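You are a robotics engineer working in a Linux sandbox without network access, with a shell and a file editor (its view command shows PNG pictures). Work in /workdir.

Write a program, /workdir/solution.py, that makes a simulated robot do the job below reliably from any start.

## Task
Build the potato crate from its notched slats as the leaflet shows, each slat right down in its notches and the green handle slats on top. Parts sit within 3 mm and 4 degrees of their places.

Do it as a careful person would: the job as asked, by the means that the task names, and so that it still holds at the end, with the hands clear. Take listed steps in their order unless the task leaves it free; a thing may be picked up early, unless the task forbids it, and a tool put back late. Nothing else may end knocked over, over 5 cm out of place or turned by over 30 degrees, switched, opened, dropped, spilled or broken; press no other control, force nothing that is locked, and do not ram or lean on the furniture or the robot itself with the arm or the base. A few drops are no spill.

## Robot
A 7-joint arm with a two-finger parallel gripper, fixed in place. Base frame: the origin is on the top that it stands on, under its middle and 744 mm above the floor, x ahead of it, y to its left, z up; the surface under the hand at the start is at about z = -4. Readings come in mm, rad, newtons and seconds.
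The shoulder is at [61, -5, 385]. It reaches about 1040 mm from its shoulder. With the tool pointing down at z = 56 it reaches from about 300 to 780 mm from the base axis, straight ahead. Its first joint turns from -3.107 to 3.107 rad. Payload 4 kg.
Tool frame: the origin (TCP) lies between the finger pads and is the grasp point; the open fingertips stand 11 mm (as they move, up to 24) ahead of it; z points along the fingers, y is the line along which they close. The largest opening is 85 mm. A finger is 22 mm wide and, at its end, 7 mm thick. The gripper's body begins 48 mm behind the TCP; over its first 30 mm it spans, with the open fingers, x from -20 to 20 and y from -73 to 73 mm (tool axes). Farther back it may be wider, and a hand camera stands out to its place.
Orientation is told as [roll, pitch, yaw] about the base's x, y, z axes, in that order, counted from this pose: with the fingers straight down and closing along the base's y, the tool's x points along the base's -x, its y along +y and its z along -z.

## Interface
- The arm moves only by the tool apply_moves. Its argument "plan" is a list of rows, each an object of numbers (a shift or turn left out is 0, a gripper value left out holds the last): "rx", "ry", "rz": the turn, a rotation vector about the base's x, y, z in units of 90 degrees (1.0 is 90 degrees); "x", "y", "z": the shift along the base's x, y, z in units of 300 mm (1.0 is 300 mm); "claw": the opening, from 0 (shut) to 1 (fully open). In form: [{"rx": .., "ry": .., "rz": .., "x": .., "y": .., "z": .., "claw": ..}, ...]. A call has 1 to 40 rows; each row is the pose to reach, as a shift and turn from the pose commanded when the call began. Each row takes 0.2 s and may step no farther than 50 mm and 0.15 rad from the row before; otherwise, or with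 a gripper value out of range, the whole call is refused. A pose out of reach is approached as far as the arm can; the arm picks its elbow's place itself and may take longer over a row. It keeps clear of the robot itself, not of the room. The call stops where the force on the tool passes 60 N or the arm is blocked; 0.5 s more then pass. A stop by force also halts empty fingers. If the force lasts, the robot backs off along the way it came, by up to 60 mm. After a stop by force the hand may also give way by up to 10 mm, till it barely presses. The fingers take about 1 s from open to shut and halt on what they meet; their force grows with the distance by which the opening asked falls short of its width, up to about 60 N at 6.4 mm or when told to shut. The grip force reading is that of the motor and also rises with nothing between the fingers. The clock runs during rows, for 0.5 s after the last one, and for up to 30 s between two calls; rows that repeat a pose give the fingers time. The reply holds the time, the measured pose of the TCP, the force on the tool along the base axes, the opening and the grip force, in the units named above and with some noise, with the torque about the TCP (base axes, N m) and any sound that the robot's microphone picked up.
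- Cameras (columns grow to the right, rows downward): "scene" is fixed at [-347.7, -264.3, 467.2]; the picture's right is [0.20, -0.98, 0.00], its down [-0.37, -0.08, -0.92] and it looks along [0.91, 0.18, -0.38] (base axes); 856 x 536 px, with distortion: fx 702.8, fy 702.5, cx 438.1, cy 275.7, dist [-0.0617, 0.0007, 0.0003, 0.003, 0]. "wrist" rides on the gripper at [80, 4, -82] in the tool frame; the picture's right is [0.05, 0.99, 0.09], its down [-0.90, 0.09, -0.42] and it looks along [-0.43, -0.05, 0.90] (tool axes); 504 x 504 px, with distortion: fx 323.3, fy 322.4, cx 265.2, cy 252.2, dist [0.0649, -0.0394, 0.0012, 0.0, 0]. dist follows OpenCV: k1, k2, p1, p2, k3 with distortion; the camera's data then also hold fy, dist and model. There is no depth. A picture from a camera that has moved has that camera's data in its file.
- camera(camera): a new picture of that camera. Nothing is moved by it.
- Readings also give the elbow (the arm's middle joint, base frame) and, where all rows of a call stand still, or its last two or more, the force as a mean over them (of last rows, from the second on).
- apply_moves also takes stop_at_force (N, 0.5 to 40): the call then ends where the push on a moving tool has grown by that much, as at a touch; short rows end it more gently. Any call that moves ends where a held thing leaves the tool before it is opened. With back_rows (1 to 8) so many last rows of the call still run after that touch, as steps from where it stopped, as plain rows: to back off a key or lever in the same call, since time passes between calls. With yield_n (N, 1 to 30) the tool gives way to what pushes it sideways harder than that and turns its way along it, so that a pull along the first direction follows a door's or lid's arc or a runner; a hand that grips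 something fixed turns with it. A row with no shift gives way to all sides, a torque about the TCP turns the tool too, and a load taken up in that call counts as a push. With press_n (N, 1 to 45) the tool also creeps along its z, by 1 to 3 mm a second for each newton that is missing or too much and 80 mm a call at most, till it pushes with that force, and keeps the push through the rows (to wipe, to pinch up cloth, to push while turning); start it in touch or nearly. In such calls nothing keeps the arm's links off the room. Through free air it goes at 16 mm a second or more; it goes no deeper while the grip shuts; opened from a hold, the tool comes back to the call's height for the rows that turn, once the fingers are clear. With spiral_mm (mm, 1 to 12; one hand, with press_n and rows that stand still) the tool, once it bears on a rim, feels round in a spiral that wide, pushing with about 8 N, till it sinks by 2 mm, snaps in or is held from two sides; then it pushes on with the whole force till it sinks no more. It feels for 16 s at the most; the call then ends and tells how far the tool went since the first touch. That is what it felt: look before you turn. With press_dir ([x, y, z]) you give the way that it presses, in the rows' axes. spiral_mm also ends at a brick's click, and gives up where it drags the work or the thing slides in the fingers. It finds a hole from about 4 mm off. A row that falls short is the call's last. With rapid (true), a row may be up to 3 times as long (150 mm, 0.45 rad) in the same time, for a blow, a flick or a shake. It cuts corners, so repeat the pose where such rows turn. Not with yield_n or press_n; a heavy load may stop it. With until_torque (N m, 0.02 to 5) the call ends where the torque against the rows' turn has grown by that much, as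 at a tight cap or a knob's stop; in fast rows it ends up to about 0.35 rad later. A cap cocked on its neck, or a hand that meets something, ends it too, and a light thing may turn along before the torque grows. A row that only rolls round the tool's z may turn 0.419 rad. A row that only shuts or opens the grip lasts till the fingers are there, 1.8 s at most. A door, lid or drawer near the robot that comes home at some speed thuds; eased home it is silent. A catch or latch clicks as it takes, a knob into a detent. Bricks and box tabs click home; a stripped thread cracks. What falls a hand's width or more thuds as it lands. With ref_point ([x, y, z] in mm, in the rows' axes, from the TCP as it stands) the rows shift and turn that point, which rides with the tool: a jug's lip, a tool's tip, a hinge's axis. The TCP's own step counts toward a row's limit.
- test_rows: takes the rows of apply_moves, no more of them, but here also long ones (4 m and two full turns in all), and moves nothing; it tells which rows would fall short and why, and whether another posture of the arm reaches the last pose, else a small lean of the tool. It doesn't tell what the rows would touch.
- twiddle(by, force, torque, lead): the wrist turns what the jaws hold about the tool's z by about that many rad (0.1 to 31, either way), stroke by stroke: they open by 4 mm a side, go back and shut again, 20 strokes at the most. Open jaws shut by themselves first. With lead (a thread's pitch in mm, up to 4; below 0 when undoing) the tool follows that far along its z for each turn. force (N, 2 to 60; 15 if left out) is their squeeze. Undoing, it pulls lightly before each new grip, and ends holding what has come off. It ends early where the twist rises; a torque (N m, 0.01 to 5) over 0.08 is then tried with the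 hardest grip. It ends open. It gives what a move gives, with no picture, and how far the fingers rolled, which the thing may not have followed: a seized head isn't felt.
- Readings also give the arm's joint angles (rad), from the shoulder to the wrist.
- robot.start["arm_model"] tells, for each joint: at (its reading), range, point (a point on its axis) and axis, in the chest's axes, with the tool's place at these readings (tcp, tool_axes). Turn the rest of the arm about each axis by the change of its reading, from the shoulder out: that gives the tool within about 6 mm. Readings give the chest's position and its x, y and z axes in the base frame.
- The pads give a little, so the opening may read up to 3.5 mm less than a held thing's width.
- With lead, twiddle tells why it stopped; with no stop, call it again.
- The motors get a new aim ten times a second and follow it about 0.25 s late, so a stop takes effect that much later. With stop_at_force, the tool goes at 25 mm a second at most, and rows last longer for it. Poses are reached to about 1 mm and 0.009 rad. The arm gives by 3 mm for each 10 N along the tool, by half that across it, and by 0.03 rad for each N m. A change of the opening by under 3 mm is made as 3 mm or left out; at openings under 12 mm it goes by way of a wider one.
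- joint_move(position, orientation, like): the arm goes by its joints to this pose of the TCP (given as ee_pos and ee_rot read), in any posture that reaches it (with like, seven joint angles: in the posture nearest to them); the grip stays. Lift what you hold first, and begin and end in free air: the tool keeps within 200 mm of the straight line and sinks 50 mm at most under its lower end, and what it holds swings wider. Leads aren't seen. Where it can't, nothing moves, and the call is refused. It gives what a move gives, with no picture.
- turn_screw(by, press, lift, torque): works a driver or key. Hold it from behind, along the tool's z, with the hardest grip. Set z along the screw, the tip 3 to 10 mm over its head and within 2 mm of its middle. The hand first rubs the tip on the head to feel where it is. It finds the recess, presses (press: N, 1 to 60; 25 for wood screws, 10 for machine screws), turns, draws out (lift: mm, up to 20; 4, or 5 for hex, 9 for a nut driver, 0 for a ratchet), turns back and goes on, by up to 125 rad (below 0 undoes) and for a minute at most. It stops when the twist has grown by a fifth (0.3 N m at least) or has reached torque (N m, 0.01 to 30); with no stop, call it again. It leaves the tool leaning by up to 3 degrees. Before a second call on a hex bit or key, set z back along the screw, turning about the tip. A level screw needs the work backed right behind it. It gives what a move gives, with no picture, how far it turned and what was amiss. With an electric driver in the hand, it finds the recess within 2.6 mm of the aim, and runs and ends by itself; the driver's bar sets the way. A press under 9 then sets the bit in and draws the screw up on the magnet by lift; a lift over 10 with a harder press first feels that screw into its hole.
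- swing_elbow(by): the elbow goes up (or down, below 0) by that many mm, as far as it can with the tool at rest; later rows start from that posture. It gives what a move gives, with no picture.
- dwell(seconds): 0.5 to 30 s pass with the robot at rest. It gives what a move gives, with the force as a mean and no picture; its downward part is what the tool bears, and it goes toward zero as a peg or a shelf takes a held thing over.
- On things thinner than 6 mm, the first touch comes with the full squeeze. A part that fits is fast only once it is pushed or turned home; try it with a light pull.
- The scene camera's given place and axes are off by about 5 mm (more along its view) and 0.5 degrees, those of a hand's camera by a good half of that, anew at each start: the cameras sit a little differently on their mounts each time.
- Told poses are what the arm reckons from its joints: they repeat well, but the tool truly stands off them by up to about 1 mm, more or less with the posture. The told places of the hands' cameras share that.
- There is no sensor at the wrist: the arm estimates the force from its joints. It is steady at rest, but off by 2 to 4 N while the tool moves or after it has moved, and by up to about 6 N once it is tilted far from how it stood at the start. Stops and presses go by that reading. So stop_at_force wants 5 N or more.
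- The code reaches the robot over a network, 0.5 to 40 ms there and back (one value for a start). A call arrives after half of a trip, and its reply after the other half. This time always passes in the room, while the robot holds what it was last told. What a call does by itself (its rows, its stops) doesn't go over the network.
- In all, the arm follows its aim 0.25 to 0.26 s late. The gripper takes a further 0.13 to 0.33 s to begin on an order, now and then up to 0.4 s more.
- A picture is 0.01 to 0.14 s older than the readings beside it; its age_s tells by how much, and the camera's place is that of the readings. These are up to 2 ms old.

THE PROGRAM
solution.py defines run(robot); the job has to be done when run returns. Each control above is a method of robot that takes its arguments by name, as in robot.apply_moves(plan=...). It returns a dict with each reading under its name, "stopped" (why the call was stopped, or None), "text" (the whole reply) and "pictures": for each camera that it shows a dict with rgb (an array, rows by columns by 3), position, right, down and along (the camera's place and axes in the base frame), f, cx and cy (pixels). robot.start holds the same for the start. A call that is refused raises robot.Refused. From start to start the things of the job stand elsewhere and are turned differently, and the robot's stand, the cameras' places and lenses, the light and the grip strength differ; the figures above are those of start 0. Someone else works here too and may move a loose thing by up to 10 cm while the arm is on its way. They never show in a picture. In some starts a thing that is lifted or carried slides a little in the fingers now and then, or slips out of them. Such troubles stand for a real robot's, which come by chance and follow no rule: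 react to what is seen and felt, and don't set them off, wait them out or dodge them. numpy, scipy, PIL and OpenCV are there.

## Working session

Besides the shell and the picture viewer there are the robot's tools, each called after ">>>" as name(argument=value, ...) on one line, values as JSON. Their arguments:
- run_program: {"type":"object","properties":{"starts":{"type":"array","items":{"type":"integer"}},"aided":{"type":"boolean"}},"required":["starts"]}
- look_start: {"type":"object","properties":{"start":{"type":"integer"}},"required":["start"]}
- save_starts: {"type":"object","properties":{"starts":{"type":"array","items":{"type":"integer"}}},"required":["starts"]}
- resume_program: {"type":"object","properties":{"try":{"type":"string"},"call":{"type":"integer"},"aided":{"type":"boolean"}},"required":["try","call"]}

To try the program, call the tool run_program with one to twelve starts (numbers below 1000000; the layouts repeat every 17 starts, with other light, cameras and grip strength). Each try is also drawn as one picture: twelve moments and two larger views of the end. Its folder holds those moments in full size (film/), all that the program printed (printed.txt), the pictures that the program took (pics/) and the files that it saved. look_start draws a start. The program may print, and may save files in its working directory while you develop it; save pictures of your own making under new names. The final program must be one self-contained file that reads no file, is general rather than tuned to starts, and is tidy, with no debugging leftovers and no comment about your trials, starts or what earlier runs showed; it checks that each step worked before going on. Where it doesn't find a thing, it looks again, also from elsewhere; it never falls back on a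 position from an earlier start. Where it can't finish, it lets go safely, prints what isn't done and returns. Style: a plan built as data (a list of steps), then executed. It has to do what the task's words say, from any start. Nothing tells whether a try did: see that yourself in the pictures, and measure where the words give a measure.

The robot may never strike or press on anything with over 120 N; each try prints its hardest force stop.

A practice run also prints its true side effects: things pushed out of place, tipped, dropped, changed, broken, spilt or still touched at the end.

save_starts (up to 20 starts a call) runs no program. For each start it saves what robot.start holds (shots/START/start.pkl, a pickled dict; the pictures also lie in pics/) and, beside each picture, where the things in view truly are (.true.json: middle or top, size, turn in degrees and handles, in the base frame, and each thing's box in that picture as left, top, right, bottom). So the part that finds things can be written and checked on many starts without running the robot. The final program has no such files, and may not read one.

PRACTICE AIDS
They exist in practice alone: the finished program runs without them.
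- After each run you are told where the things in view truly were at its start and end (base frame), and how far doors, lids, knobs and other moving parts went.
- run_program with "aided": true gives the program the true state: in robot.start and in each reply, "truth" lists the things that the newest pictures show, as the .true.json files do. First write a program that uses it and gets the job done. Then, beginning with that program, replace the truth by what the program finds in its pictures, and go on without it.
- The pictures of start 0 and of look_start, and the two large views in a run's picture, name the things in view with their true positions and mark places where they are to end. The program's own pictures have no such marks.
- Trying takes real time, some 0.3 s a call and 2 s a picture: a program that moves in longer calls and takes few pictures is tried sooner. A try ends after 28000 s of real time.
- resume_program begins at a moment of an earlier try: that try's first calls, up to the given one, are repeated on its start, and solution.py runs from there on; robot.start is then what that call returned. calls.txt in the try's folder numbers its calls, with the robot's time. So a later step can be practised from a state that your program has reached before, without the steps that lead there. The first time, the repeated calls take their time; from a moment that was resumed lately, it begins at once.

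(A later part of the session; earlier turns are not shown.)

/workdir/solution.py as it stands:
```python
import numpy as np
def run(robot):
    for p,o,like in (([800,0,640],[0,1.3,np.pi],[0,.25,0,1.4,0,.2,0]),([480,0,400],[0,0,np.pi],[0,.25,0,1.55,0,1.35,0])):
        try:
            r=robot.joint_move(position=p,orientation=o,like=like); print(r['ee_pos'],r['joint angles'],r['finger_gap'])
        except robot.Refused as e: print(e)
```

View /tmp/m.png

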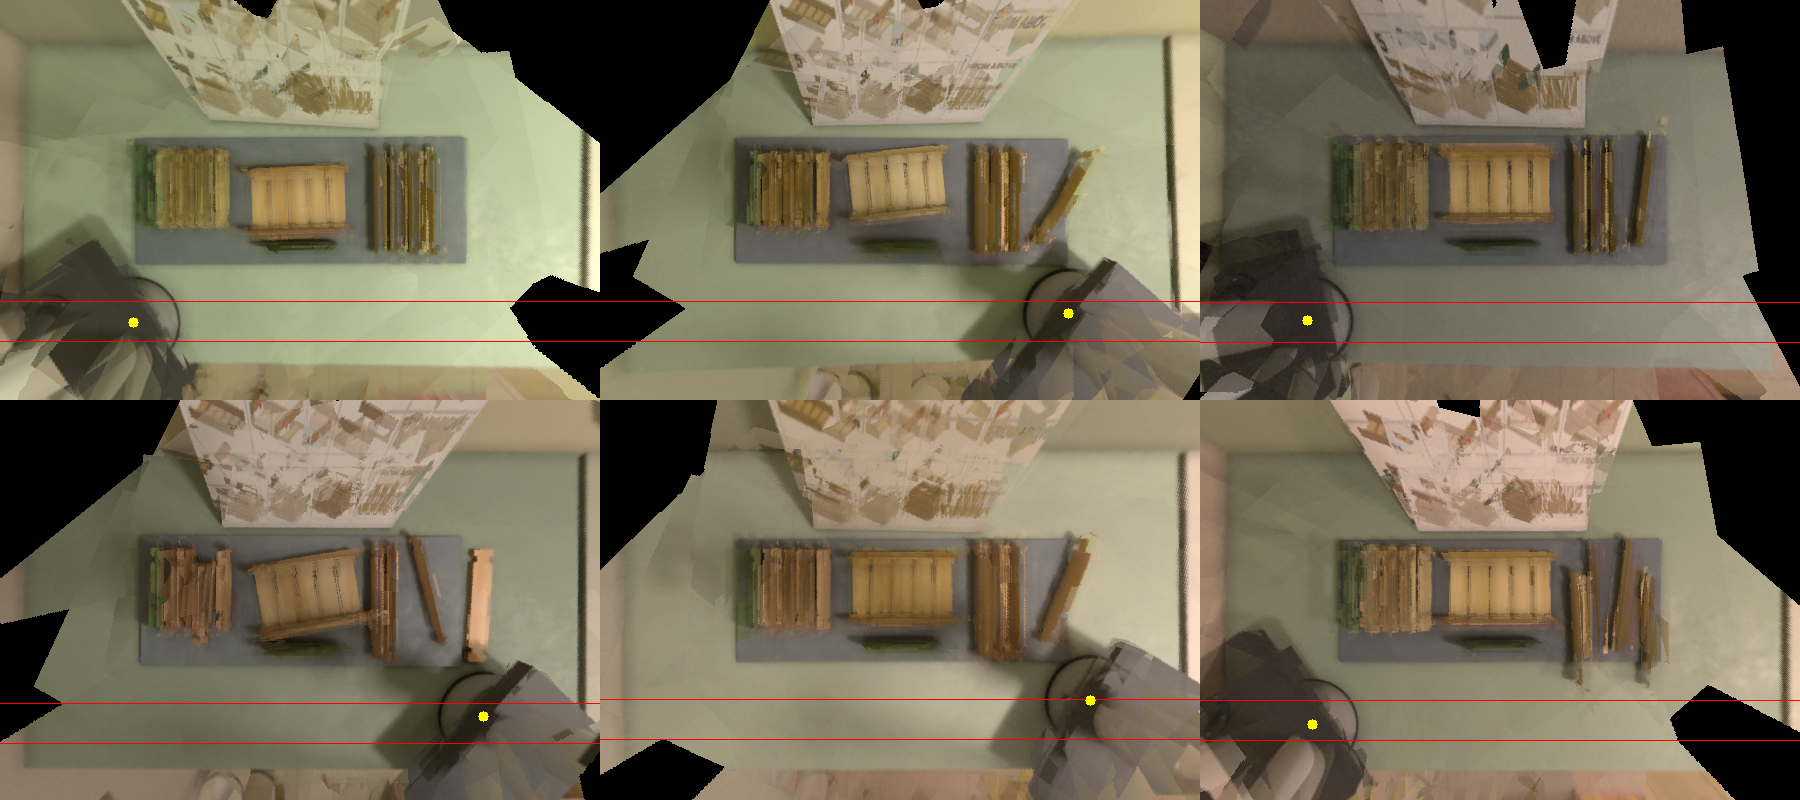

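```bash
cd /workdir && cat mk.sh && cat dev/p1_shapes.py dev/p2_view.py
```

```text
#!/bin/sh
cd /workdir; cat dev/p[0-9]_*.py "$@" > solution.py; python -c "import ast;ast.parse(open('solution.py').read())"; wc -l solution.py
"""Builds the potato crate from its notched slats.

The hand camera finds the parts by fitting their edges in several pictures. Each slat is taken by
its faces, measured in the hand, lowered into its notches and checked there. A slat that has fallen
over is stood on its end and taken anew. Lengths are in mm, angles in rad, places in the base frame.
"""
import itertools
from collections import Counter
from contextlib import suppress
from copy import copy
from dataclasses import dataclass, replace
from functools import cached_property, lru_cache

import cv2
import numpy as np
from scipy.spatial.transform import Rotation

# The leaflet's steps: (kind of slat, layer, side of the crate).
PLAN = [(kind, layer, side)
        for layer, kind in enumerate(["short", "long", "short", "long", "handle"], start=1)
        for side in (1, -1)]

# The kit's proportions; its true scale is measured at each start.
LENGTH = {"long": 262.0, "short": 192.0, "handle": 192.0, "rail": 262.0}
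HEIGHT = {"long": 44.0, "short": 44.0, "handle": 56.0, "rail": 44.0}
THICKNESS = 14.0
NOTCH_FROM_END, NOTCH_WIDTH, NOTCH_DEPTH, CHAMFER = 24.0, 15.0, 8.0, 1.5
SLOT_HALF_LENGTH, SLOT_BOTTOM, SLOT_TOP = 27.0, -4.0, 14.0     # the straight part of a handle's slot
PLANK_WIDTH, PLANK_PITCH, PLANK_TOP = 40.0, 47.6, 12.5
LAYER_RISE = HEIGHT["long"] - 2 * NOTCH_DEPTH
BOARD_THICKNESS = 11.5

X, Y, UP = np.eye(3)
FLAT = np.array([1.0, 1.0, 0.0])
CORNERS = np.array(list(itertools.product((-1.0, 1.0), repeat=3)))


class Surprise(Exception):
    """Things, or one part, are not as they were thought to be."""

    def __init__(self, what, part=None):
        super().__init__(what)
        self.part = part


class GiveUp(Exception):
    """The job cannot be finished."""


# ---------------------------------------------------------------- geometry

def first(pair):
    return pair[0]


def turn(vector):
    return Rotation.from_rotvec(vector).as_matrix()


def turn_vector(matrix):
    return Rotation.from_matrix(matrix).as_rotvec()


def norm(v):
    return np.linalg.norm(v, axis=-1)


def unit(v):
    return v / np.maximum(norm(v), 1e-9)[..., None]


def wrap(angle):
    return (angle + np.pi) % (2 * np.pi) - np.pi


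def bearing(v):
    return np.arctan2(v[1], v[0])


def compass(angle):
    return np.array([np.cos(angle), np.sin(angle), 0.0])


def spread(a, b, pitch):
    """The middles of equal pieces, about pitch long, of the line from a to b."""
    a, b = np.asarray(a, float), np.asarray(b, float)
    count = max(1, int(round(norm(b - a) / pitch)))
    return a + np.outer((np.arange(count) + 0.5) / count, b - a)


def dotted(lines, count):
    """So many points along each of these lines, which are given by their two ends."""
    return lines[:, :1] + (lines[:, 1:] - lines[:, :1]) * ((np.arange(count) + 0.5) / count)[:, None]


def box_distance(points, boxes):
    """How far points are from the nearest of these boxes (middle, half sizes); below zero inside."""
    beyond = np.abs(points[:, None] - boxes[:, 0]) - boxes[:, 1]
    x, y, z = np.moveaxis(beyond, -1, 0)
    outside = np.sqrt(np.maximum(x, 0) ** 2 + np.maximum(y, 0) ** 2 + np.maximum(z, 0) ** 2)
    return (outside + np.minimum(np.maximum(x, np.maximum(y, z)), 0)).min(-1)


@dataclass(frozen=True, eq=False)
class Pose:
    p: np.ndarray
    R: np.ndarray

    def __matmul__(self, other):
        return Pose(self.p + self.R @ other.p, self.R @ other.R)

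    def inverse(self):
        return Pose(-self.R.T @ self.p, self.R.T)

    def out(self, points):
        return points @ self.R.T + self.p

    def into(self, points):
        return (points - self.p) @ self.R

    def shifted(self, by):
        return Pose(self.p + by, self.R)

    def turned(self, vector):
        return Pose(self.p, turn(vector) @ self.R)


ORIGIN = Pose(np.zeros(3), np.eye(3))


@dataclass(frozen=True, eq=False)
class Shape:
    """A solid at scale 1, as samples of its edges and faces and as a union of boxes."""
    edges: np.ndarray   # point, direction, the normals of the two faces that meet there
    faces: np.ndarray   # point, normal
    boxes: np.ndarray   # middle, half sizes

    @cached_property
    def bounds(self):
        low, high = (self.boxes[:, 0] - self.boxes[:, 1]).min(0), (self.boxes[:, 0] + self.boxes[:, 1]).max(0)
        return np.array([[high + low, high - low]]) / 2

    def moved(self, pose):
        edges, faces, boxes = (a @ pose.R.T for a in (self.edges, self.faces, self.boxes))
        for array in (edges, faces, boxes):
            array[:, 0] += pose.p
        boxes[:, 1] = np.abs(boxes[:, 1])
        return Shape(edges, faces, boxes)

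    def __add__(self, other):
        return Shape(np.concatenate([self.edges, other.edges]), np.concatenate([self.faces, other.faces]),
                     np.concatenate([self.boxes, other.boxes]))


def edge_samples(a, b, normal_a, normal_b, pitch):
    way = unit(np.subtract(b, a))
    return [(point, way, normal_a, normal_b) for point in spread(a, b, pitch)]


@lru_cache(None)
def slat_shape(kind):
    """A slat about its middle: x along it, y through it, z up."""
    a, t, h = LENGTH[kind] / 2, THICKNESS / 2, HEIGHT[kind] / 2
    inner, outer = a - NOTCH_FROM_END - NOTCH_WIDTH / 2, a - NOTCH_FROM_END + NOTCH_WIDTH / 2
    notched = {"handle": (-1,), "rail": (1,)}.get(kind, (1, -1))
    edges, faces = [], []
    for sx, sz in itertools.product((1, -1), repeat=2):
        z, lip, floor = sz * h, sz * (h - CHAMFER), sz * (h - NOTCH_DEPTH)
        across = [(a, z, 1)] + ([(inner, lip, 1), (outer, lip, -1)] if sz in notched else [])
        stretches = [(0, inner - CHAMFER), (outer + CHAMFER, a)] if sz in notched else [(0, a)]
        for x, level, facing in across:
            edges += edge_samples([sx * x, 2 - t, level], [sx * x, t - 2, level], sz * UP, sx * facing * X, 3.4)
        for x0, x1 in stretches:
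            faces += [(point, sz * UP) for point in spread([sx * x0, 0, z], [sx * x1, 0, z], 12)]
        for sy in (1, -1):
            y = sy * t
            for x0, x1 in stretches:
                edges += edge_samples([sx * x0, y, z], [sx * x1, y, z], sz * UP, sy * Y, 10)
            edges += edge_samples([sx * a, y, 0], [sx * a, y, z], sx * X, sy * Y, 9)
            if sz in notched:
                edges += edge_samples([sx * inner, y, floor], [sx * outer, y, floor], sz * UP, sy * Y, 8)
                for x, facing in ((inner, sx * X), (outer, -sx * X)):
                    edges += edge_samples([sx * x, y, floor], [sx * x, y, lip], facing, sy * Y, 8)
            row = sz * (h - NOTCH_DEPTH - 3)
            faces += [(point, sy * Y) for point in spread([0, y, row], [sx * a, y, row], 14)]
    if kind == "handle":
        for sy, (z, facing) in itertools.product((1, -1), ((SLOT_BOTTOM, UP), (SLOT_TOP, -UP))):
            edges += edge_samples([-SLOT_HALF_LENGTH, sy * t, z], [SLOT_HALF_LENGTH, sy * t, z], facing, sy * Y, 9)
    low, high = (s * (h - NOTCH_DEPTH * (s in notched)) for s in (-1, 1))
    boxes = [([0, 0, (low + high) / 2], [a, t, (high - low) / 2]), ([0, 0, 0], [inner - CHAMFER, t, h])]
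    boxes += [([s * (a + outer + CHAMFER) / 2, 0, 0], [(a - outer - CHAMFER) / 2, t, h]) for s in (1, -1)]
    return Shape(np.array(edges), np.array(faces), np.array(boxes, float))


def seat_pose(kind, layer, side, scale=1.0):
    """A slat's place in the crate, whose origin is the middle of its underside."""
    rise = (layer * LAYER_RISE + HEIGHT[kind] / 2) * UP
    if layer % 2:
        return Pose(scale * (side * (LENGTH["long"] / 2 - NOTCH_FROM_END) * X + rise), turn(UP * np.pi / 2))
    return Pose(scale * (side * (LENGTH["short"] / 2 - NOTCH_FROM_END) * Y + rise), np.eye(3))


@lru_cache(None)
def crate_shape(steps):
    """The slatted bottom with the slats of these steps on it."""
    edges, faces = [], []
    for x in PLANK_PITCH * np.arange(-2, 3):
        faces += [(point, UP) for point in spread([x, -50, PLANK_TOP], [x, 50, PLANK_TOP], 25)]
        for side in (1, -1):
            rim = x + side * PLANK_WIDTH / 2
            edges += edge_samples([rim, -60, PLANK_TOP], [rim, 60, PLANK_TOP], UP, side * X, 24)
    floor = [[0, 0, PLANK_TOP / 2], [2 * PLANK_PITCH + PLANK_WIDTH / 2, 65, PLANK_TOP / 2]]
    shape = Shape(np.array(edges), np.array(faces), np.array([floor], float))
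    for step in (("rail", 0, 1), ("rail", 0, -1)) + steps:
        shape += slat_shape(step[0]).moved(seat_pose(*step))
    return shape


class Body:
    """Something with a shape, a pose and a scale."""

    def placed(self, samples):
        """Edge or face samples of its shape in the base frame."""
        samples = samples @ self.pose.R.T
        samples[:, 0] = samples[:, 0] * self.scale + self.pose.p
        return samples

    def distance(self, points):
        """How far points are from the body at least; below zero inside it."""
        local = self.pose.into(points) / self.scale
        distance = box_distance(local, self.shape.bounds)
        near = distance < 45
        if near.any():
            distance[near] = box_distance(local[near], self.shape.boxes)
        return distance * self.scale

    def hides(self, points, eye, margin):
        """Which points the body, grown by margin, hides from the eye."""
        boxes = self.shape.boxes * self.scale
        eye = self.pose.into(eye)
        rays = self.pose.into(points) - eye
        enter, leave = 0.0, 1.0
        for axis in range(3):
            inverse = 1 / (rays[:, axis, None] + 1e-9)
            middle = (boxes[:, 0, axis] - eye[axis]) * inverse
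            reach = (boxes[:, 1, axis] + margin) * np.abs(inverse)
            enter, leave = np.maximum(enter, middle - reach), np.minimum(leave, middle + reach)
        return (enter < leave).any(1)


@dataclass(eq=False)
class Part(Body):
    """A slat, or the crate."""
    kind: str
    pose: Pose
    scale: float
    steps: tuple = ()   # for the crate: what has been built on it

    @property
    def shape(self):
        return crate_shape(self.steps) if self.kind == "crate" else slat_shape(self.kind)

    @property
    def half(self):
        return self.scale * self.shape.bounds[0, 1]

    def core(self):
        """Points spread over a slat's middle plane."""
        grid = np.array(list(itertools.product(np.linspace(-0.7, 0.7, 9), [0], (-0.5, 0, 0.5))))
        return self.pose.out(grid * self.half)

    def skin(self):
        return self.pose.out(self.scale * np.concatenate([self.shape.edges[:, 0], self.shape.faces[:, 0]]))


class Block(Body):
    """A fixed obstacle."""

    def __init__(self, pose, half):
        self.pose, self.half, self.scale = pose, np.array(half, float), 1.0
        self.shape = Shape(np.zeros((0, 4, 3)), np.zeros((0, 2, 3)), np.array([[np.zeros(3), self.half]]))


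def fingertip_reach(gap):
    """How far the fingertips stand ahead of the TCP: they swing on links 57.5 long."""
    return np.sqrt(57.5 ** 2 - (gap / 2 - 5.7) ** 2) - 33.2


def hand_outline(gap):
    """Fingers, links and palm as (half width in x, convex outline in y and z) in the tool frame."""
    g, tip = gap / 2, fingertip_reach(gap)
    finger = [(11, [(g, tip), (g + 7, tip), (g + 9, tip - 20), (g + 14, tip - 38), (g, tip - 38)]),
              (14, [(g, tip - 38), (g + 14, tip - 36), (g + 31, tip - 47), (g + 31, tip - 56), (g, tip - 50)]),
              (20, [(g + 1, tip - 40), (g + 13, tip - 40), (20, -80), (6, -80)]),
              (14, [(g + 18, tip - 50), (g + 29, tip - 45), (62 + gap / 8, -58 - gap / 4), (64, -92), (20, -92)])]
    pieces = [(width, np.array(outline) * [side, 1]) for width, outline in finger for side in (1, -1)]
    return pieces + [(32, np.array([(-30, -60), (30, -60), (42, -90), (-42, -90)], float))]


# ---------------------------------------------------------------- pictures

COLOUR_MIX = np.array([[0.33, 0.34, 0.33], [1.2, -1.2, 0.0], [0.0, 1.0, -1.0]], np.float32)
DARK_LEVEL = 14.0
FAINT_EDGE, CLEAR_EDGE = 0.012, 0.04    # change of colour per pixel, as a share of the brightness
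DIRECTIONS = 12


class Mount:
    """The hand camera: its told place on the tool, the correction to that, and how it shows grey."""

    def __init__(self, told):
        self.told, self.correction, self.grey = told, ORIGIN, np.zeros(3)


def clearness(strength):
    return np.clip((strength - FAINT_EDGE) / (CLEAR_EDGE - FAINT_EDGE), 0, 1)


def camera_pose(picture):
    axes = np.column_stack([picture["right"], picture["down"], picture["along"]])
    return Pose(np.array(picture["position"], float), turn(turn_vector(axes)))


class View:
    """One picture of the hand camera, freed of its distortion, with the hand masked out."""

    def __init__(self, picture, gap, mount):
        self.told, self.mount = camera_pose(picture), mount
        self.f, self.centre = picture["f"], np.array([picture["cx"], picture["cy"]])
        lens = np.array([[self.f, 0, self.centre[0]], [0, picture.get("fy", self.f), self.centre[1]], [0, 0, 1]])
        ideal = lens.copy()
        ideal[1, 1] = self.f
        self.size = picture["rgb"].shape[1::-1]
        maps = cv2.initUndistortRectifyMap(lens, np.array(picture.get("dist", np.zeros(5)), float), None, ideal,
                                           self.size, cv2.CV_32FC1)
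        rgb = cv2.remap(picture["rgb"].astype(np.float32), *maps, cv2.INTER_LINEAR, borderMode=cv2.BORDER_REPLICATE)
        self.colour = cv2.GaussianBlur(rgb @ COLOUR_MIX.T, (0, 0), 0.6)
        self.tint = np.log(cv2.GaussianBlur(rgb, (0, 0), 1.0) + 4) @ COLOUR_MIX.T
        self.glare = rgb[..., 0] > 245
        self.free = np.ones(rgb.shape[:2], np.uint8)
        for source, limit in zip(maps, self.size):
            self.free[(source < 3) | (source > limit - 4)] = 0
        self.free[[0, 1, -2, -1]] = self.free[:, [0, 1, -2, -1]] = 0
        on_tool = mount.told @ mount.correction
        for width, outline in hand_outline(gap):
            points = np.array([(x, y, z) for x in (-width, width) for y, z in outline])
            hull = cv2.convexHull(self.project(on_tool.into(points)).astype(np.int32))
            cv2.fillConvexPoly(self.free, hull, 0)
            cv2.polylines(self.free, [hull], True, 0, 10)

    @property
    def pose(self):
        return self.told @ self.mount.correction

    @cached_property
    def edge_map(self):
        """For each pixel and direction, how near and how clear an edge is (0 to 255)."""
        gx, gy = (cv2.Sobel(self.colour, -1, *order, scale=1 / 8) / (self.colour[..., :1] + DARK_LEVEL)
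                  for order in ((1, 0), (0, 1)))
        along, across = (cv2.GaussianBlur(m.sum(-1), (0, 0), 0.8) for m in (gx * gx - gy * gy, 2 * gx * gy))
        angle = np.arctan2(across, along) / 2
        strength = norm(gx * np.cos(angle)[..., None] + gy * np.sin(angle)[..., None])
        slopes = ((1e4 * np.minimum(strength, 1) * part).astype(np.int16) for part in (np.cos(angle), np.sin(angle)))
        ridge = cv2.Canny(*slopes, 1e4 * FAINT_EDGE, 1e4 * CLEAR_EDGE, L2gradient=True)
        ridge = ridge * strength / (strength + CLEAR_EDGE)
        layers = []
        for k in range(DIRECTIONS):
            layer = ridge * (np.cos(2 * (angle - k * np.pi / DIRECTIONS)) > np.cos(2.2 * np.pi / DIRECTIONS))
            near = cv2.dilate(layer.astype(np.uint8), np.ones((3, 3), np.uint8))
            layers.append(np.maximum(near, cv2.dilate(near, cv2.getStructuringElement(cv2.MORPH_CROSS, (3, 3))) // 2))
        return np.stack(layers, -1)

    @cached_property
    def segments(self):
        """The ends of the picture's straight edges that border on a slat's colour."""
        finder = cv2.createLineSegmentDetector()
        brightness = np.log(self.colour[..., 0] + DARK_LEVEL) - np.log(DARK_LEVEL)
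        found = [finder.detect(np.clip(channel, 0, 255).astype(np.uint8))[0]
                 for channel in (85 * brightness, 60 + 150 * self.tint[..., 1], 40 + 150 * self.tint[..., 2])]
        ends = np.concatenate([np.zeros((0, 1, 4))] + [f for f in found if f is not None]).reshape(-1, 2, 2)
        ends = ends[norm(ends[:, 1] - ends[:, 0]) > 22]
        aside = 3 * unit(ends[:, 1] - ends[:, 0])[:, ::-1] * [1, -1]
        cells = self.cell(ends.mean(1) + np.array([aside, -aside]))
        misfit = np.minimum(self.miscolour(cells, "short"), self.miscolour(cells, "handle")).min(0)
        return ends[(misfit < 0.5) & self.free[cells].all(0)]

    def without(self, parts):
        """The view with the edges of these parts masked out."""
        rest, free = copy(self), self.free.copy()
        for part in parts:
            edges = part.placed(part.shape.edges)
            shown = edges[self.unhidden(edges[:, 0], self.edge_view(edges)[-1], part, parts)]
            strokes = self.project(self.pose.into(shown[:, :1] + shown[:, 1:2] * [[-11], [11]]))
            cv2.polylines(free, list(np.rint(strokes).astype(np.int32)), False, 0, 2)
        unexplained = free[self.cell(dotted(self.segments, 9))].mean(1) > 0.25
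        rest.free, rest.edge_map, rest.segments = free, self.edge_map, self.segments[unexplained]
        return rest

    def edge_support(self, cells, normals):
        direction = np.rint(np.arctan2(normals[..., 1], normals[..., 0]) * DIRECTIONS / np.pi).astype(int)
        return self.edge_map[cells + (direction % DIRECTIONS,)] / 255

    def miscolour(self, cells, kind):
        """How surely these pixels lack the colour of this kind of part (0 to 1)."""
        _, red, green = np.moveaxis(self.tint[cells] - self.mount.grey, -1, 0)
        if kind == "handle":
            return np.clip(np.maximum(2.5 - green / 0.1, (red - 0.3 * green + 0.05) / 0.1), 0, 1)
        return np.clip(2 - red / 0.07, 0, 1) * ~self.glare[cells]

    def project(self, local):
        return self.centre + self.f * local[..., :2] / np.maximum(local[..., 2:], 5.0)

    def rays(self, pixels):
        flat = (pixels - self.centre) / self.f
        return unit(np.concatenate([flat, np.ones_like(flat[..., :1])], -1)) @ self.pose.R.T

    def cell(self, pixels):
        """Row and column of each pixel; what lies outside falls on the masked border."""
        return tuple(np.clip(np.rint(pixels[..., k]), 0, self.size[k] - 1).astype(int) for k in (1, 0))

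    def edge_view(self, edges):
        """For edge samples in the base frame: camera coordinates, pixels, normals there, and which show."""
        pose = self.pose
        local, way = pose.into(edges[..., 0, :]), edges[..., 1, :] @ pose.R
        pixels = self.project(local)
        tangent = way[..., :2] - local[..., :2] * way[..., 2:] / np.maximum(local[..., 2:], 5.0)
        facing = np.einsum("...kj,...j->...k", edges[..., 2:, :], unit(pose.p - edges[..., 0, :]))
        shows = (facing.max(-1) > 0.06) & (norm(tangent) > 0.3) & (self.free[self.cell(pixels)] > 0)
        return local, pixels, unit(tangent)[..., ::-1] * [1, -1], shows

    def unhidden(self, points, shows, part, others):
        """Indices of the shown points of a part that neither it nor the others hide."""
        index, eye = np.flatnonzero(shows), self.pose.p
        for body in [part] + [other for other in others if other is not part]:
            if len(index):
                index = index[~body.hides(points[index], eye, -0.3 if body is part else 0.8)]
        return index

    def visible_faces(self, faces, part, others):
        """Those of a part's face samples that show."""
        pose = self.pose
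        facing = (faces[:, 1] * unit(pose.p - faces[:, 0])).sum(1) > 0.25
        shows = facing & (self.free[self.cell(self.project(pose.into(faces[:, 0])))] > 0)
        return faces[self.unhidden(faces[:, 0], shows, part, others), 0]

    def find_edges(self, pixels, normals, radius):
        """Offset along each normal to the likeliest edge within radius, and its clearness (0 to 1)."""
        span = int(np.ceil(np.max(radius)))
        steps = np.arange(-span - 2, span + 3)
        tangents = normals[:, ::-1] * [1, -1]
        grid = (pixels[:, None, None] + normals[:, None, None] * steps[:, None]
                + tangents[:, None, None] * np.array([-1.7, 0, 1.7])[:, None, None]).astype(np.float32)
        strips = cv2.remap(self.colour, grid.reshape(len(pixels), -1, 2), None, cv2.INTER_LINEAR,
                           borderMode=cv2.BORDER_REPLICATE).reshape(len(pixels), 3, len(steps), 3)
        profile = strips.mean(1)
        slope = norm(profile[:, 2:] - profile[:, :-2]) / 2
        askew = norm(strips[:, 2, 2:-2] - strips[:, 0, 2:-2]) / 3.4
        before, here, after = slope[:, :-2], slope[:, 1:-1], slope[:, 2:]
        offset = steps[2:-2] + np.clip((after - before) / np.maximum(4 * here - 2 * (before + after), 1e-6), -0.5, 0.5)
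        strength = (here - 1.5 * askew) / (profile[:, 2:-2, 0] + DARK_LEVEL)
        strength = np.maximum(strength, 0) * ((here >= before) & (here > after))
        appeal = strength / (strength + CLEAR_EDGE) * np.exp(-2 * (offset / np.reshape(radius, (-1, 1))) ** 2)
        best = np.arange(len(pixels)), appeal.argmax(1)
        return offset[best], clearness(strength[best])

    def match(self, part, others, radius):
        """Pairs the part's visible edge samples with the picture's edges, searching radius mm around."""
        edges = part.placed(part.shape.edges)
        local, pixels, normals, shows = self.edge_view(edges)
        index = self.unhidden(edges[:, 0], shows, part, others)
        if len(index) < 6:
            return None
        local, normals = local[index], normals[index]
        zoom = self.f / local[:, 2]
        reach = np.clip(radius * zoom, 2.0, 24.0)
        offset, clear = self.find_edges(pixels[index], normals, reach)
        pull = np.column_stack([normals, -(normals * local[:, :2]).sum(1) / local[:, 2]]) * zoom[:, None]
        return Match(index, edges[index, 0], local, pull, offset, clear, reach)


@dataclass
class Match:
    index: np.ndarray
    points: np.ndarray
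    local: np.ndarray
    pull: np.ndarray    # pixels across the edge for each mm that the point moves, camera axes
    offset: np.ndarray
    clear: np.ndarray
    reach: np.ndarray


# ---------------------------------------------------------------- fitting

ANY_WAY = (30, 30, 30, 0.3, 0.3, 0.3)
LEVEL = (30, 30, 30, 1e-4, 1e-4, 0.3)
SLIDING = (30, 30, 0.4, 1e-4, 1e-4, 0.3)
MOUNT_DOUBT = (3, 3, 5, 0.006, 0.006, 0.006)


def pose_change(pose, before):
    return np.concatenate([pose.p - before.p, turn_vector(pose.R @ before.R.T)])


def fit(parts, doubts, views, others=(), radii=(6, 4, 3, 2, 1.5), sizing=False, mount=None):
    """Moves the parts till their edges lie on those in the views.

    doubts tells for each part how far it may shift along and turn about its own axes. With sizing
    their common scale is fitted too, and with a mount the camera's place on the hand.
    """
    starts, count = [part.pose for part in parts], 6 * len(parts)
    scene = list(parts) + [other for other in others if other not in parts]
    for radius in radii:
        normal, target = np.zeros((count + 7, count + 7)), np.zeros(count + 7)
        for k, (part, start, doubt) in enumerate(zip(parts, starts, doubts)):
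            columns = np.r_[6 * k:6 * k + 6, count:count + 7]
            for view in views:
                found = view.match(part, scene, radius)
                if found is None:
                    continue
                pull, arm = found.pull @ view.pose.R.T, found.points - part.pose.p
                rows = np.column_stack([pull, np.cross(arm, pull), (pull * arm).sum(1) * sizing,
                                        -np.hstack([found.pull, np.cross(found.local, found.pull)]) * bool(mount)])
                weight = 0.3 * found.clear / (1 + (found.offset / (0.5 * found.reach)) ** 2) ** 2
                normal[np.ix_(columns, columns)] += rows.T @ (rows * weight[:, None])
                target[columns] += rows.T @ (weight * found.offset)
            axes = np.kron(np.eye(2), start.R)
            prior = axes @ np.diag(np.power(doubt, -2.0)) @ axes.T
            normal[np.ix_(columns[:6], columns[:6])] += prior
            target[columns[:6]] -= prior @ pose_change(part.pose, start)
        stiffness = np.power((0.05,) + MOUNT_DOUBT, -2.0)
        normal[count:, count:] += np.diag(stiffness)
        if mount:
            target[-6:] -= stiffness[1:] * pose_change(mount.correction, ORIGIN)
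        step = np.linalg.solve(normal, target)
        for part, move in zip(parts, step[:count].reshape(-1, 6)):
            part.pose = part.pose.shifted(move[:3]).turned(move[3:])
            part.scale *= 1 + step[count]
        if mount:
            mount.correction = mount.correction @ Pose(step[-6:-3], turn(step[-3:]))


class Evidence:
    """What the views say of a part: the shares of its edges that are found and of its faces in a wrong colour."""

    def __init__(self, part, views, others=(), tolerance=2.0):
        faces, hits, crosswise, misfits = part.placed(part.shape.faces), [[]], [np.zeros(0, bool)], [[]]
        for view in views:
            found = view.match(part, others, tolerance)
            if found:
                hits.append(found.clear * np.clip(2 - 3 * np.abs(found.offset) / found.reach, 0, 1))
                crosswise.append(np.abs(part.shape.edges[found.index, 1, 0]) < 0.5)
                pixels = view.project(view.pose.into(view.visible_faces(faces, part, others)))
                misfits.append(view.miscolour(view.cell(pixels), part.kind))
        hits, crosswise, misfits = (np.concatenate(column) for column in (hits, crosswise, misfits))
        self.seen = len(hits)
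        self.edges = hits.sum() / (len(hits) + 5)
        self.ends = hits[crosswise].sum() / (crosswise.sum() + 2)
        self.miscoloured = misfits.sum() / (len(misfits) + 1)
        self.score = (hits - 0.3).sum() + (hits[crosswise] - 0.3).sum() - 2 * misfits.sum()
        self.plausible = self.seen >= 40 and self.edges > 0.4 and self.miscoloured < 0.45
        self.sound = (self.plausible and self.edges > 0.58 and self.ends > max(0.33, 1 - self.edges)
                      and self.miscoloured < 0.35)
        self.clear = self.sound and self.edges > 0.7 and self.ends > 0.58
        self.telling = self.seen >= 60 and crosswise.sum() >= 18
        self.refuted = self.telling and (self.edges < 0.42 or self.edges + self.ends < 0.7)
        self.doubtful = self.seen >= 20 and self.edges < 0.4
```

```bash
cd /workdir && cat dev/p3_find.py
```

```text
# ---------------------------------------------------------------- finding parts

def line_support(lines, views):
    """How well the views bear out these straight edges, each given by its two ends."""
    points, total, seen = dotted(lines, 5), np.zeros(len(lines)), np.ones(len(lines))
    for view in views:
        pixels = view.project(view.pose.into(points))
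        cells = view.cell(pixels)
        normals = (pixels[:, -1:] - pixels[:, :1])[..., ::-1] * [1, -1]
        total += ((view.edge_support(cells, normals) - 0.25) * view.free[cells]).mean(1)
        seen += view.free[cells].mean(1)
    return total / np.sqrt(seen)


def triangulate(one, other, within):
    """The lines in space that could explain a segment in each of two views, and the first one's index."""
    rays, other_rays = one.rays(one.segments), other.rays(other.segments)
    planes, other_planes = (unit(np.cross(r[:, 0], r[:, 1])) for r in (rays, other_rays))
    depth = ((other.pose.p - one.pose.p) @ other_planes.T) / (rays @ other_planes.T + 1e-12)
    i, j = np.nonzero(((depth > 80) & (depth < 1000)).all(1) & (np.abs(planes @ other_planes.T) < np.cos(0.12)))
    lines = one.pose.p + rays[i] * depth[i, :, j][..., None]
    chord = other_rays[j, 1:] - other_rays[j, :1]
    share = ((unit(lines - other.pose.p) - other_rays[j, :1]) * chord).sum(-1) / (chord ** 2).sum(-1)
    common = np.minimum(share.max(1), 1) - np.maximum(share.min(1), 0)
    length = norm(lines[:, 1] - lines[:, 0])
    keep = (common > 0.5 * np.ptp(share, axis=1)) & (length > 50) & (length < 300) & within(lines).all(1)
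    return lines[keep], i[keep]


def find_lines(views, within):
    """Straight edges in space, the best supported first."""
    found = []
    for one in views:
        pairs = [triangulate(one, other, within) for other in views if other is not one]
        lines, owners = (np.concatenate(column) for column in zip(*pairs))
        support = line_support(lines, views) * np.sqrt(norm(lines[:, 1] - lines[:, 0]))
        order = np.argsort(-support)
        found += [(support[k], lines[k]) for k in order[np.unique(owners[order], return_index=True)[1]]]
    kept = np.zeros((0, 2, 3))
    for support, line in sorted(found, key=first, reverse=True):
        aside = norm(np.cross(line - kept[:, :1], unit(kept[:, 1:] - kept[:, :1]))).max(1)
        if support > 0 and not ((aside < 4) & (norm(kept.mean(1) - line.mean(0)) < 100)).any():
            kept = np.concatenate([kept, [line]])
    return kept


def sweep(part, shifts, views, others):
    """A rough score for the part at each of these shifts."""
    edges, faces = part.placed(part.shape.edges), part.placed(part.shape.faces)
    total = np.zeros(len(shifts))
    for view in views:
        pose = view.pose
        local, _, normals, shows = view.edge_view(edges)
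        if shows.sum() < 20:
            continue
        moves = (shifts @ pose.R)[:, None]
        index = view.unhidden(edges[:, 0], shows, part, others)
        cells = view.cell(view.project(local[index] + moves))
        total += ((view.edge_support(cells, normals[index]) - 0.2) * view.free[cells]).sum(1)
        cells = view.cell(view.project(pose.into(view.visible_faces(faces, part, others)) + moves))
        total -= 2 * (view.miscolour(cells, part.kind) * view.free[cells]).sum(1)
    return total


def guess_along(line, kind, roll, scale, views, others):
    """The likeliest part of this kind and roll that has the line as a long edge, and its rough score."""
    way = unit(line[1] - line[0])
    if kind == "crate":
        way, length = unit(way * FLAT), LENGTH["rail"]
        rail = seat_pose("rail", 0, 1).p[1]
        rims = [(side * rail + face * THICKNESS / 2, HEIGHT["rail"]) for side in (1, -1) for face in (1, -1)]
    else:
        length, rims = LENGTH[kind], CORNERS[:4, 1:] * [THICKNESS / 2, HEIGHT[kind] / 2]
    through = unit(np.cross(UP, way))
    R = np.column_stack([way, through, np.cross(way, through)]) @ turn(roll * X)
    slack = max(scale * length - norm(line[1] - line[0]), 0) / 2 + 5
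    guesses = []
    for group in ([rims[:2], rims[2:]] if kind == "crate" else [rims]):
        shifts = np.array([(x, -scale * y, -scale * z) for y, z in group for x in np.arange(-slack, slack, 3)]) @ R.T
        part = Part(kind, Pose(line.mean(0) + shifts.mean(0), R), scale)
        scores = sweep(part, shifts - shifts.mean(0), views, others)
        guesses.append((scores.max(), replace(part, pose=Pose(line.mean(0) + shifts[scores.argmax()], R))))
    return max(guesses, key=first)


def find_crate(views, mount):
    """The crate's bottom, its y pointing away from the robot, or None. Corrects the camera's mount too."""
    lines = find_lines(views, lambda points: (np.abs(points[..., 2] - 50) < 45) & (norm(points * FLAT) < 1000))
    ways = lines[:, 1] - lines[:, 0]
    lines = lines[(np.abs(unit(ways)[:, 2]) < 0.08) & (norm(ways) > 90)][:70]
    guesses = [max((guess_along(line, "crate", 0, scale, views, ()) for scale in (0.95, 0.985, 1.02, 1.055)),
                   key=first) for line in lines]
    results, before = [], mount.correction
    for _, crate in sorted(guesses, key=first, reverse=True)[:16]:
        fit([crate], [LEVEL], views, radii=(10, 8, 6, 4, 3, 2), sizing=True, mount=mount)
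        evidence = Evidence(crate, views)
        if evidence.sound:
            results.append((evidence.score, crate, mount.correction))
        mount.correction = before
    if not results:
        return None
    _, crate, mount.correction = max(results, key=first)
    if crate.pose.R[:, 1] @ crate.pose.p < 0:
        crate.pose = crate.pose.turned(np.pi * UP)
    return crate


def board_tint(crate, views):
    """The colour of the grey board round the crate: the median of its palest patches."""
    grid = np.array(list(itertools.product(range(-200, 201, 10), range(-120, 121, 10), [0])), float)
    points = crate.pose.out(grid)
    tints = []
    for view in views:
        cells = view.cell(view.project(view.pose.into(points[~crate.hides(points, view.pose.p, 8)])))
        tints.append(view.tint[cells][view.free[cells] > 0])
    tints = np.concatenate(tints)
    chroma = tints[:, 1] + tints[:, 2]
    return np.median(tints[chroma < np.percentile(chroma, 35)], axis=0)


def find_board(crate, parts, views):
    """The board under the crate, from the best supported rims on its four sides."""
    views = [view.without(parts) for view in views]

    def rims(frame, axis, distances, reach, sizes):
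        scores = []
        for side in (1, -1):
            cuts = np.linspace(-reach, reach, 7)
            flat = np.array([[(side * d, a, 0), (side * d, b, 0)] for d in distances for a, b in zip(cuts, cuts[1:])])
            lines = frame.out(flat[..., [axis, 1 - axis, 2]])
            bare = np.min([part.distance(lines.mean(1)) for part in parts], axis=0) > 9
            scores.append((np.sqrt(np.maximum(line_support(lines, views), 0)) * bare).reshape(len(distances), -1).sum(1))
        size = distances[:, None] + distances
        total = (scores[0][:, None] + scores[1]) * (size > sizes[0]) * (size < sizes[1])
        i, j = np.unravel_index(total.argmax(), total.shape)
        return total.max(), frame.shifted(frame.R[:, axis] * (distances[i] - distances[j]) / 2), size[i, j] / 2

    _, frame, width = max((rims(crate.pose.turned(angle * UP), 1, np.arange(80, 240, 2.0), 360, (270, 325))
                           for angle in np.arange(-0.25, 0.25, 0.008)), key=first)
    _, frame, length = rims(frame, 0, np.arange(330, 480, 2.0), width, (750, 870))
    return Block(frame.shifted(-UP * BOARD_THICKNESS / 2), np.array([length, width, BOARD_THICKNESS / 2]))


def apart(slat, others):
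    """Whether the slat leaves room for all the others."""
    return all(other.distance(slat.core()).min() > 3 for other in others)


def borders_on(line, kind, views):
    """Whether most views show this kind's colour on one side of the line."""
    misfits = [[1.0]]
    for view in views:
        pixels = view.project(view.pose.into(spread(*line, 20)))
        aside = 3 * unit(pixels[-1] - pixels[0])[::-1] * [1, -1]
        cells = view.cell(np.array([pixels + aside, pixels - aside]))
        misfits.append(view.miscolour(cells, kind).min(0)[view.free[cells].all(0)])
    return np.concatenate(misfits).mean() < 0.4


def find_slats(kinds, views, known, scale, within, rolls, effort):
    """Up to one slat for each of these kinds beside the known parts, guessed along at most effort lines."""
    candidates, sure = [], []
    for line in find_lines([view.without(known) for view in views], within):
        missing = Counter(kinds) - Counter(slat.kind for slat in sure)
        if not missing or effort <= 0:
            break
        if any(part.distance(spread(*line, 20)).max() < 4 for part in known + sure):
            continue
        guesses = [guess_along(line, kind, roll + flip, scale, views, known + sure)
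                   for kind in missing if borders_on(line, kind, views)
                   for roll in rolls for flip in ((0, np.pi) if kind == "handle" else (0,))]
        effort -= bool(guesses)
        judged = []
        for rough, slat in sorted(guesses, key=first, reverse=True)[:2]:
            if rough > 0 and apart(slat, known):
                fit([slat], [ANY_WAY], views, known + sure)
                judged.append((Evidence(slat, views, known + sure), slat))
        for evidence, slat in sorted(judged, key=lambda item: -item[0].score):
            if evidence.plausible and apart(slat, known):
                candidates.append(slat)
                if evidence.clear and apart(slat, sure):
                    sure.append(slat)
    slats = []
    while candidates:
        judged = [(Evidence(slat, views, known + slats + [part for part in sure if apart(slat, [part])]), slat)
                  for slat in candidates]
        evidence, best = max(judged, key=lambda item: item[0].score * item[0].ends)
        if evidence.sound:
            slats.append(best)
        missing = Counter(kinds) - Counter(slat.kind for slat in slats)
        candidates = [slat for slat in candidates if slat is not best and slat.kind in missing and apart(slat, slats)]
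    return slats


def search_near(part, shifts, turns, views, others):
    """The part at the best of these shifts and turns, which are given in its own axes."""
    moves, guesses = np.array(list(itertools.product(*shifts)), float) @ part.pose.R.T, []
    for vector in turns:
        turned = replace(part, pose=part.pose.turned(part.pose.R @ vector))
        scores = sweep(turned, moves, views, others)
        guesses.append((scores.max(), replace(turned, pose=turned.pose.shifted(moves[scores.argmax()]))))
    return max(guesses, key=first)[1]


def find_in_hand(slat, tool, view):
    """A held slat as the view shows it. It may have slid and turned between the pads."""
    axes = slat.pose.R
    closing = np.abs(tool.R[:, 1] @ axes) > 0.9
    doubt = np.concatenate([np.where(closing, 0.7, np.where(np.abs(axes[2]) > 0.7, 10, 0.8)),
                            np.where(closing, 0.03, 0.01)])
    judged = []
    for drop in np.arange(-4, 29, 4):
        guess = replace(slat, pose=slat.pose.shifted(-drop * axes @ (axes[2] * ~closing)))
        fit([guess], [doubt], [view], radii=(4, 3, 2, 1, 0.7))
        judged.append((Evidence(guess, [view], tolerance=0.5).edges - 0.002 * abs(drop), guess))
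    share, best = max(judged, key=first)
    return best if share > 0.35 else slat


def misplacement(slat, place):
    """How far a slat's corners are at most from where they would be at that place."""
    corners = CORNERS * (slat.half - [NOTCH_FROM_END, 0, 12])
    return min(norm(slat.pose.out(corners) - alike.out(corners)).max() for alike in alike_poses(slat.kind, [place]))
```

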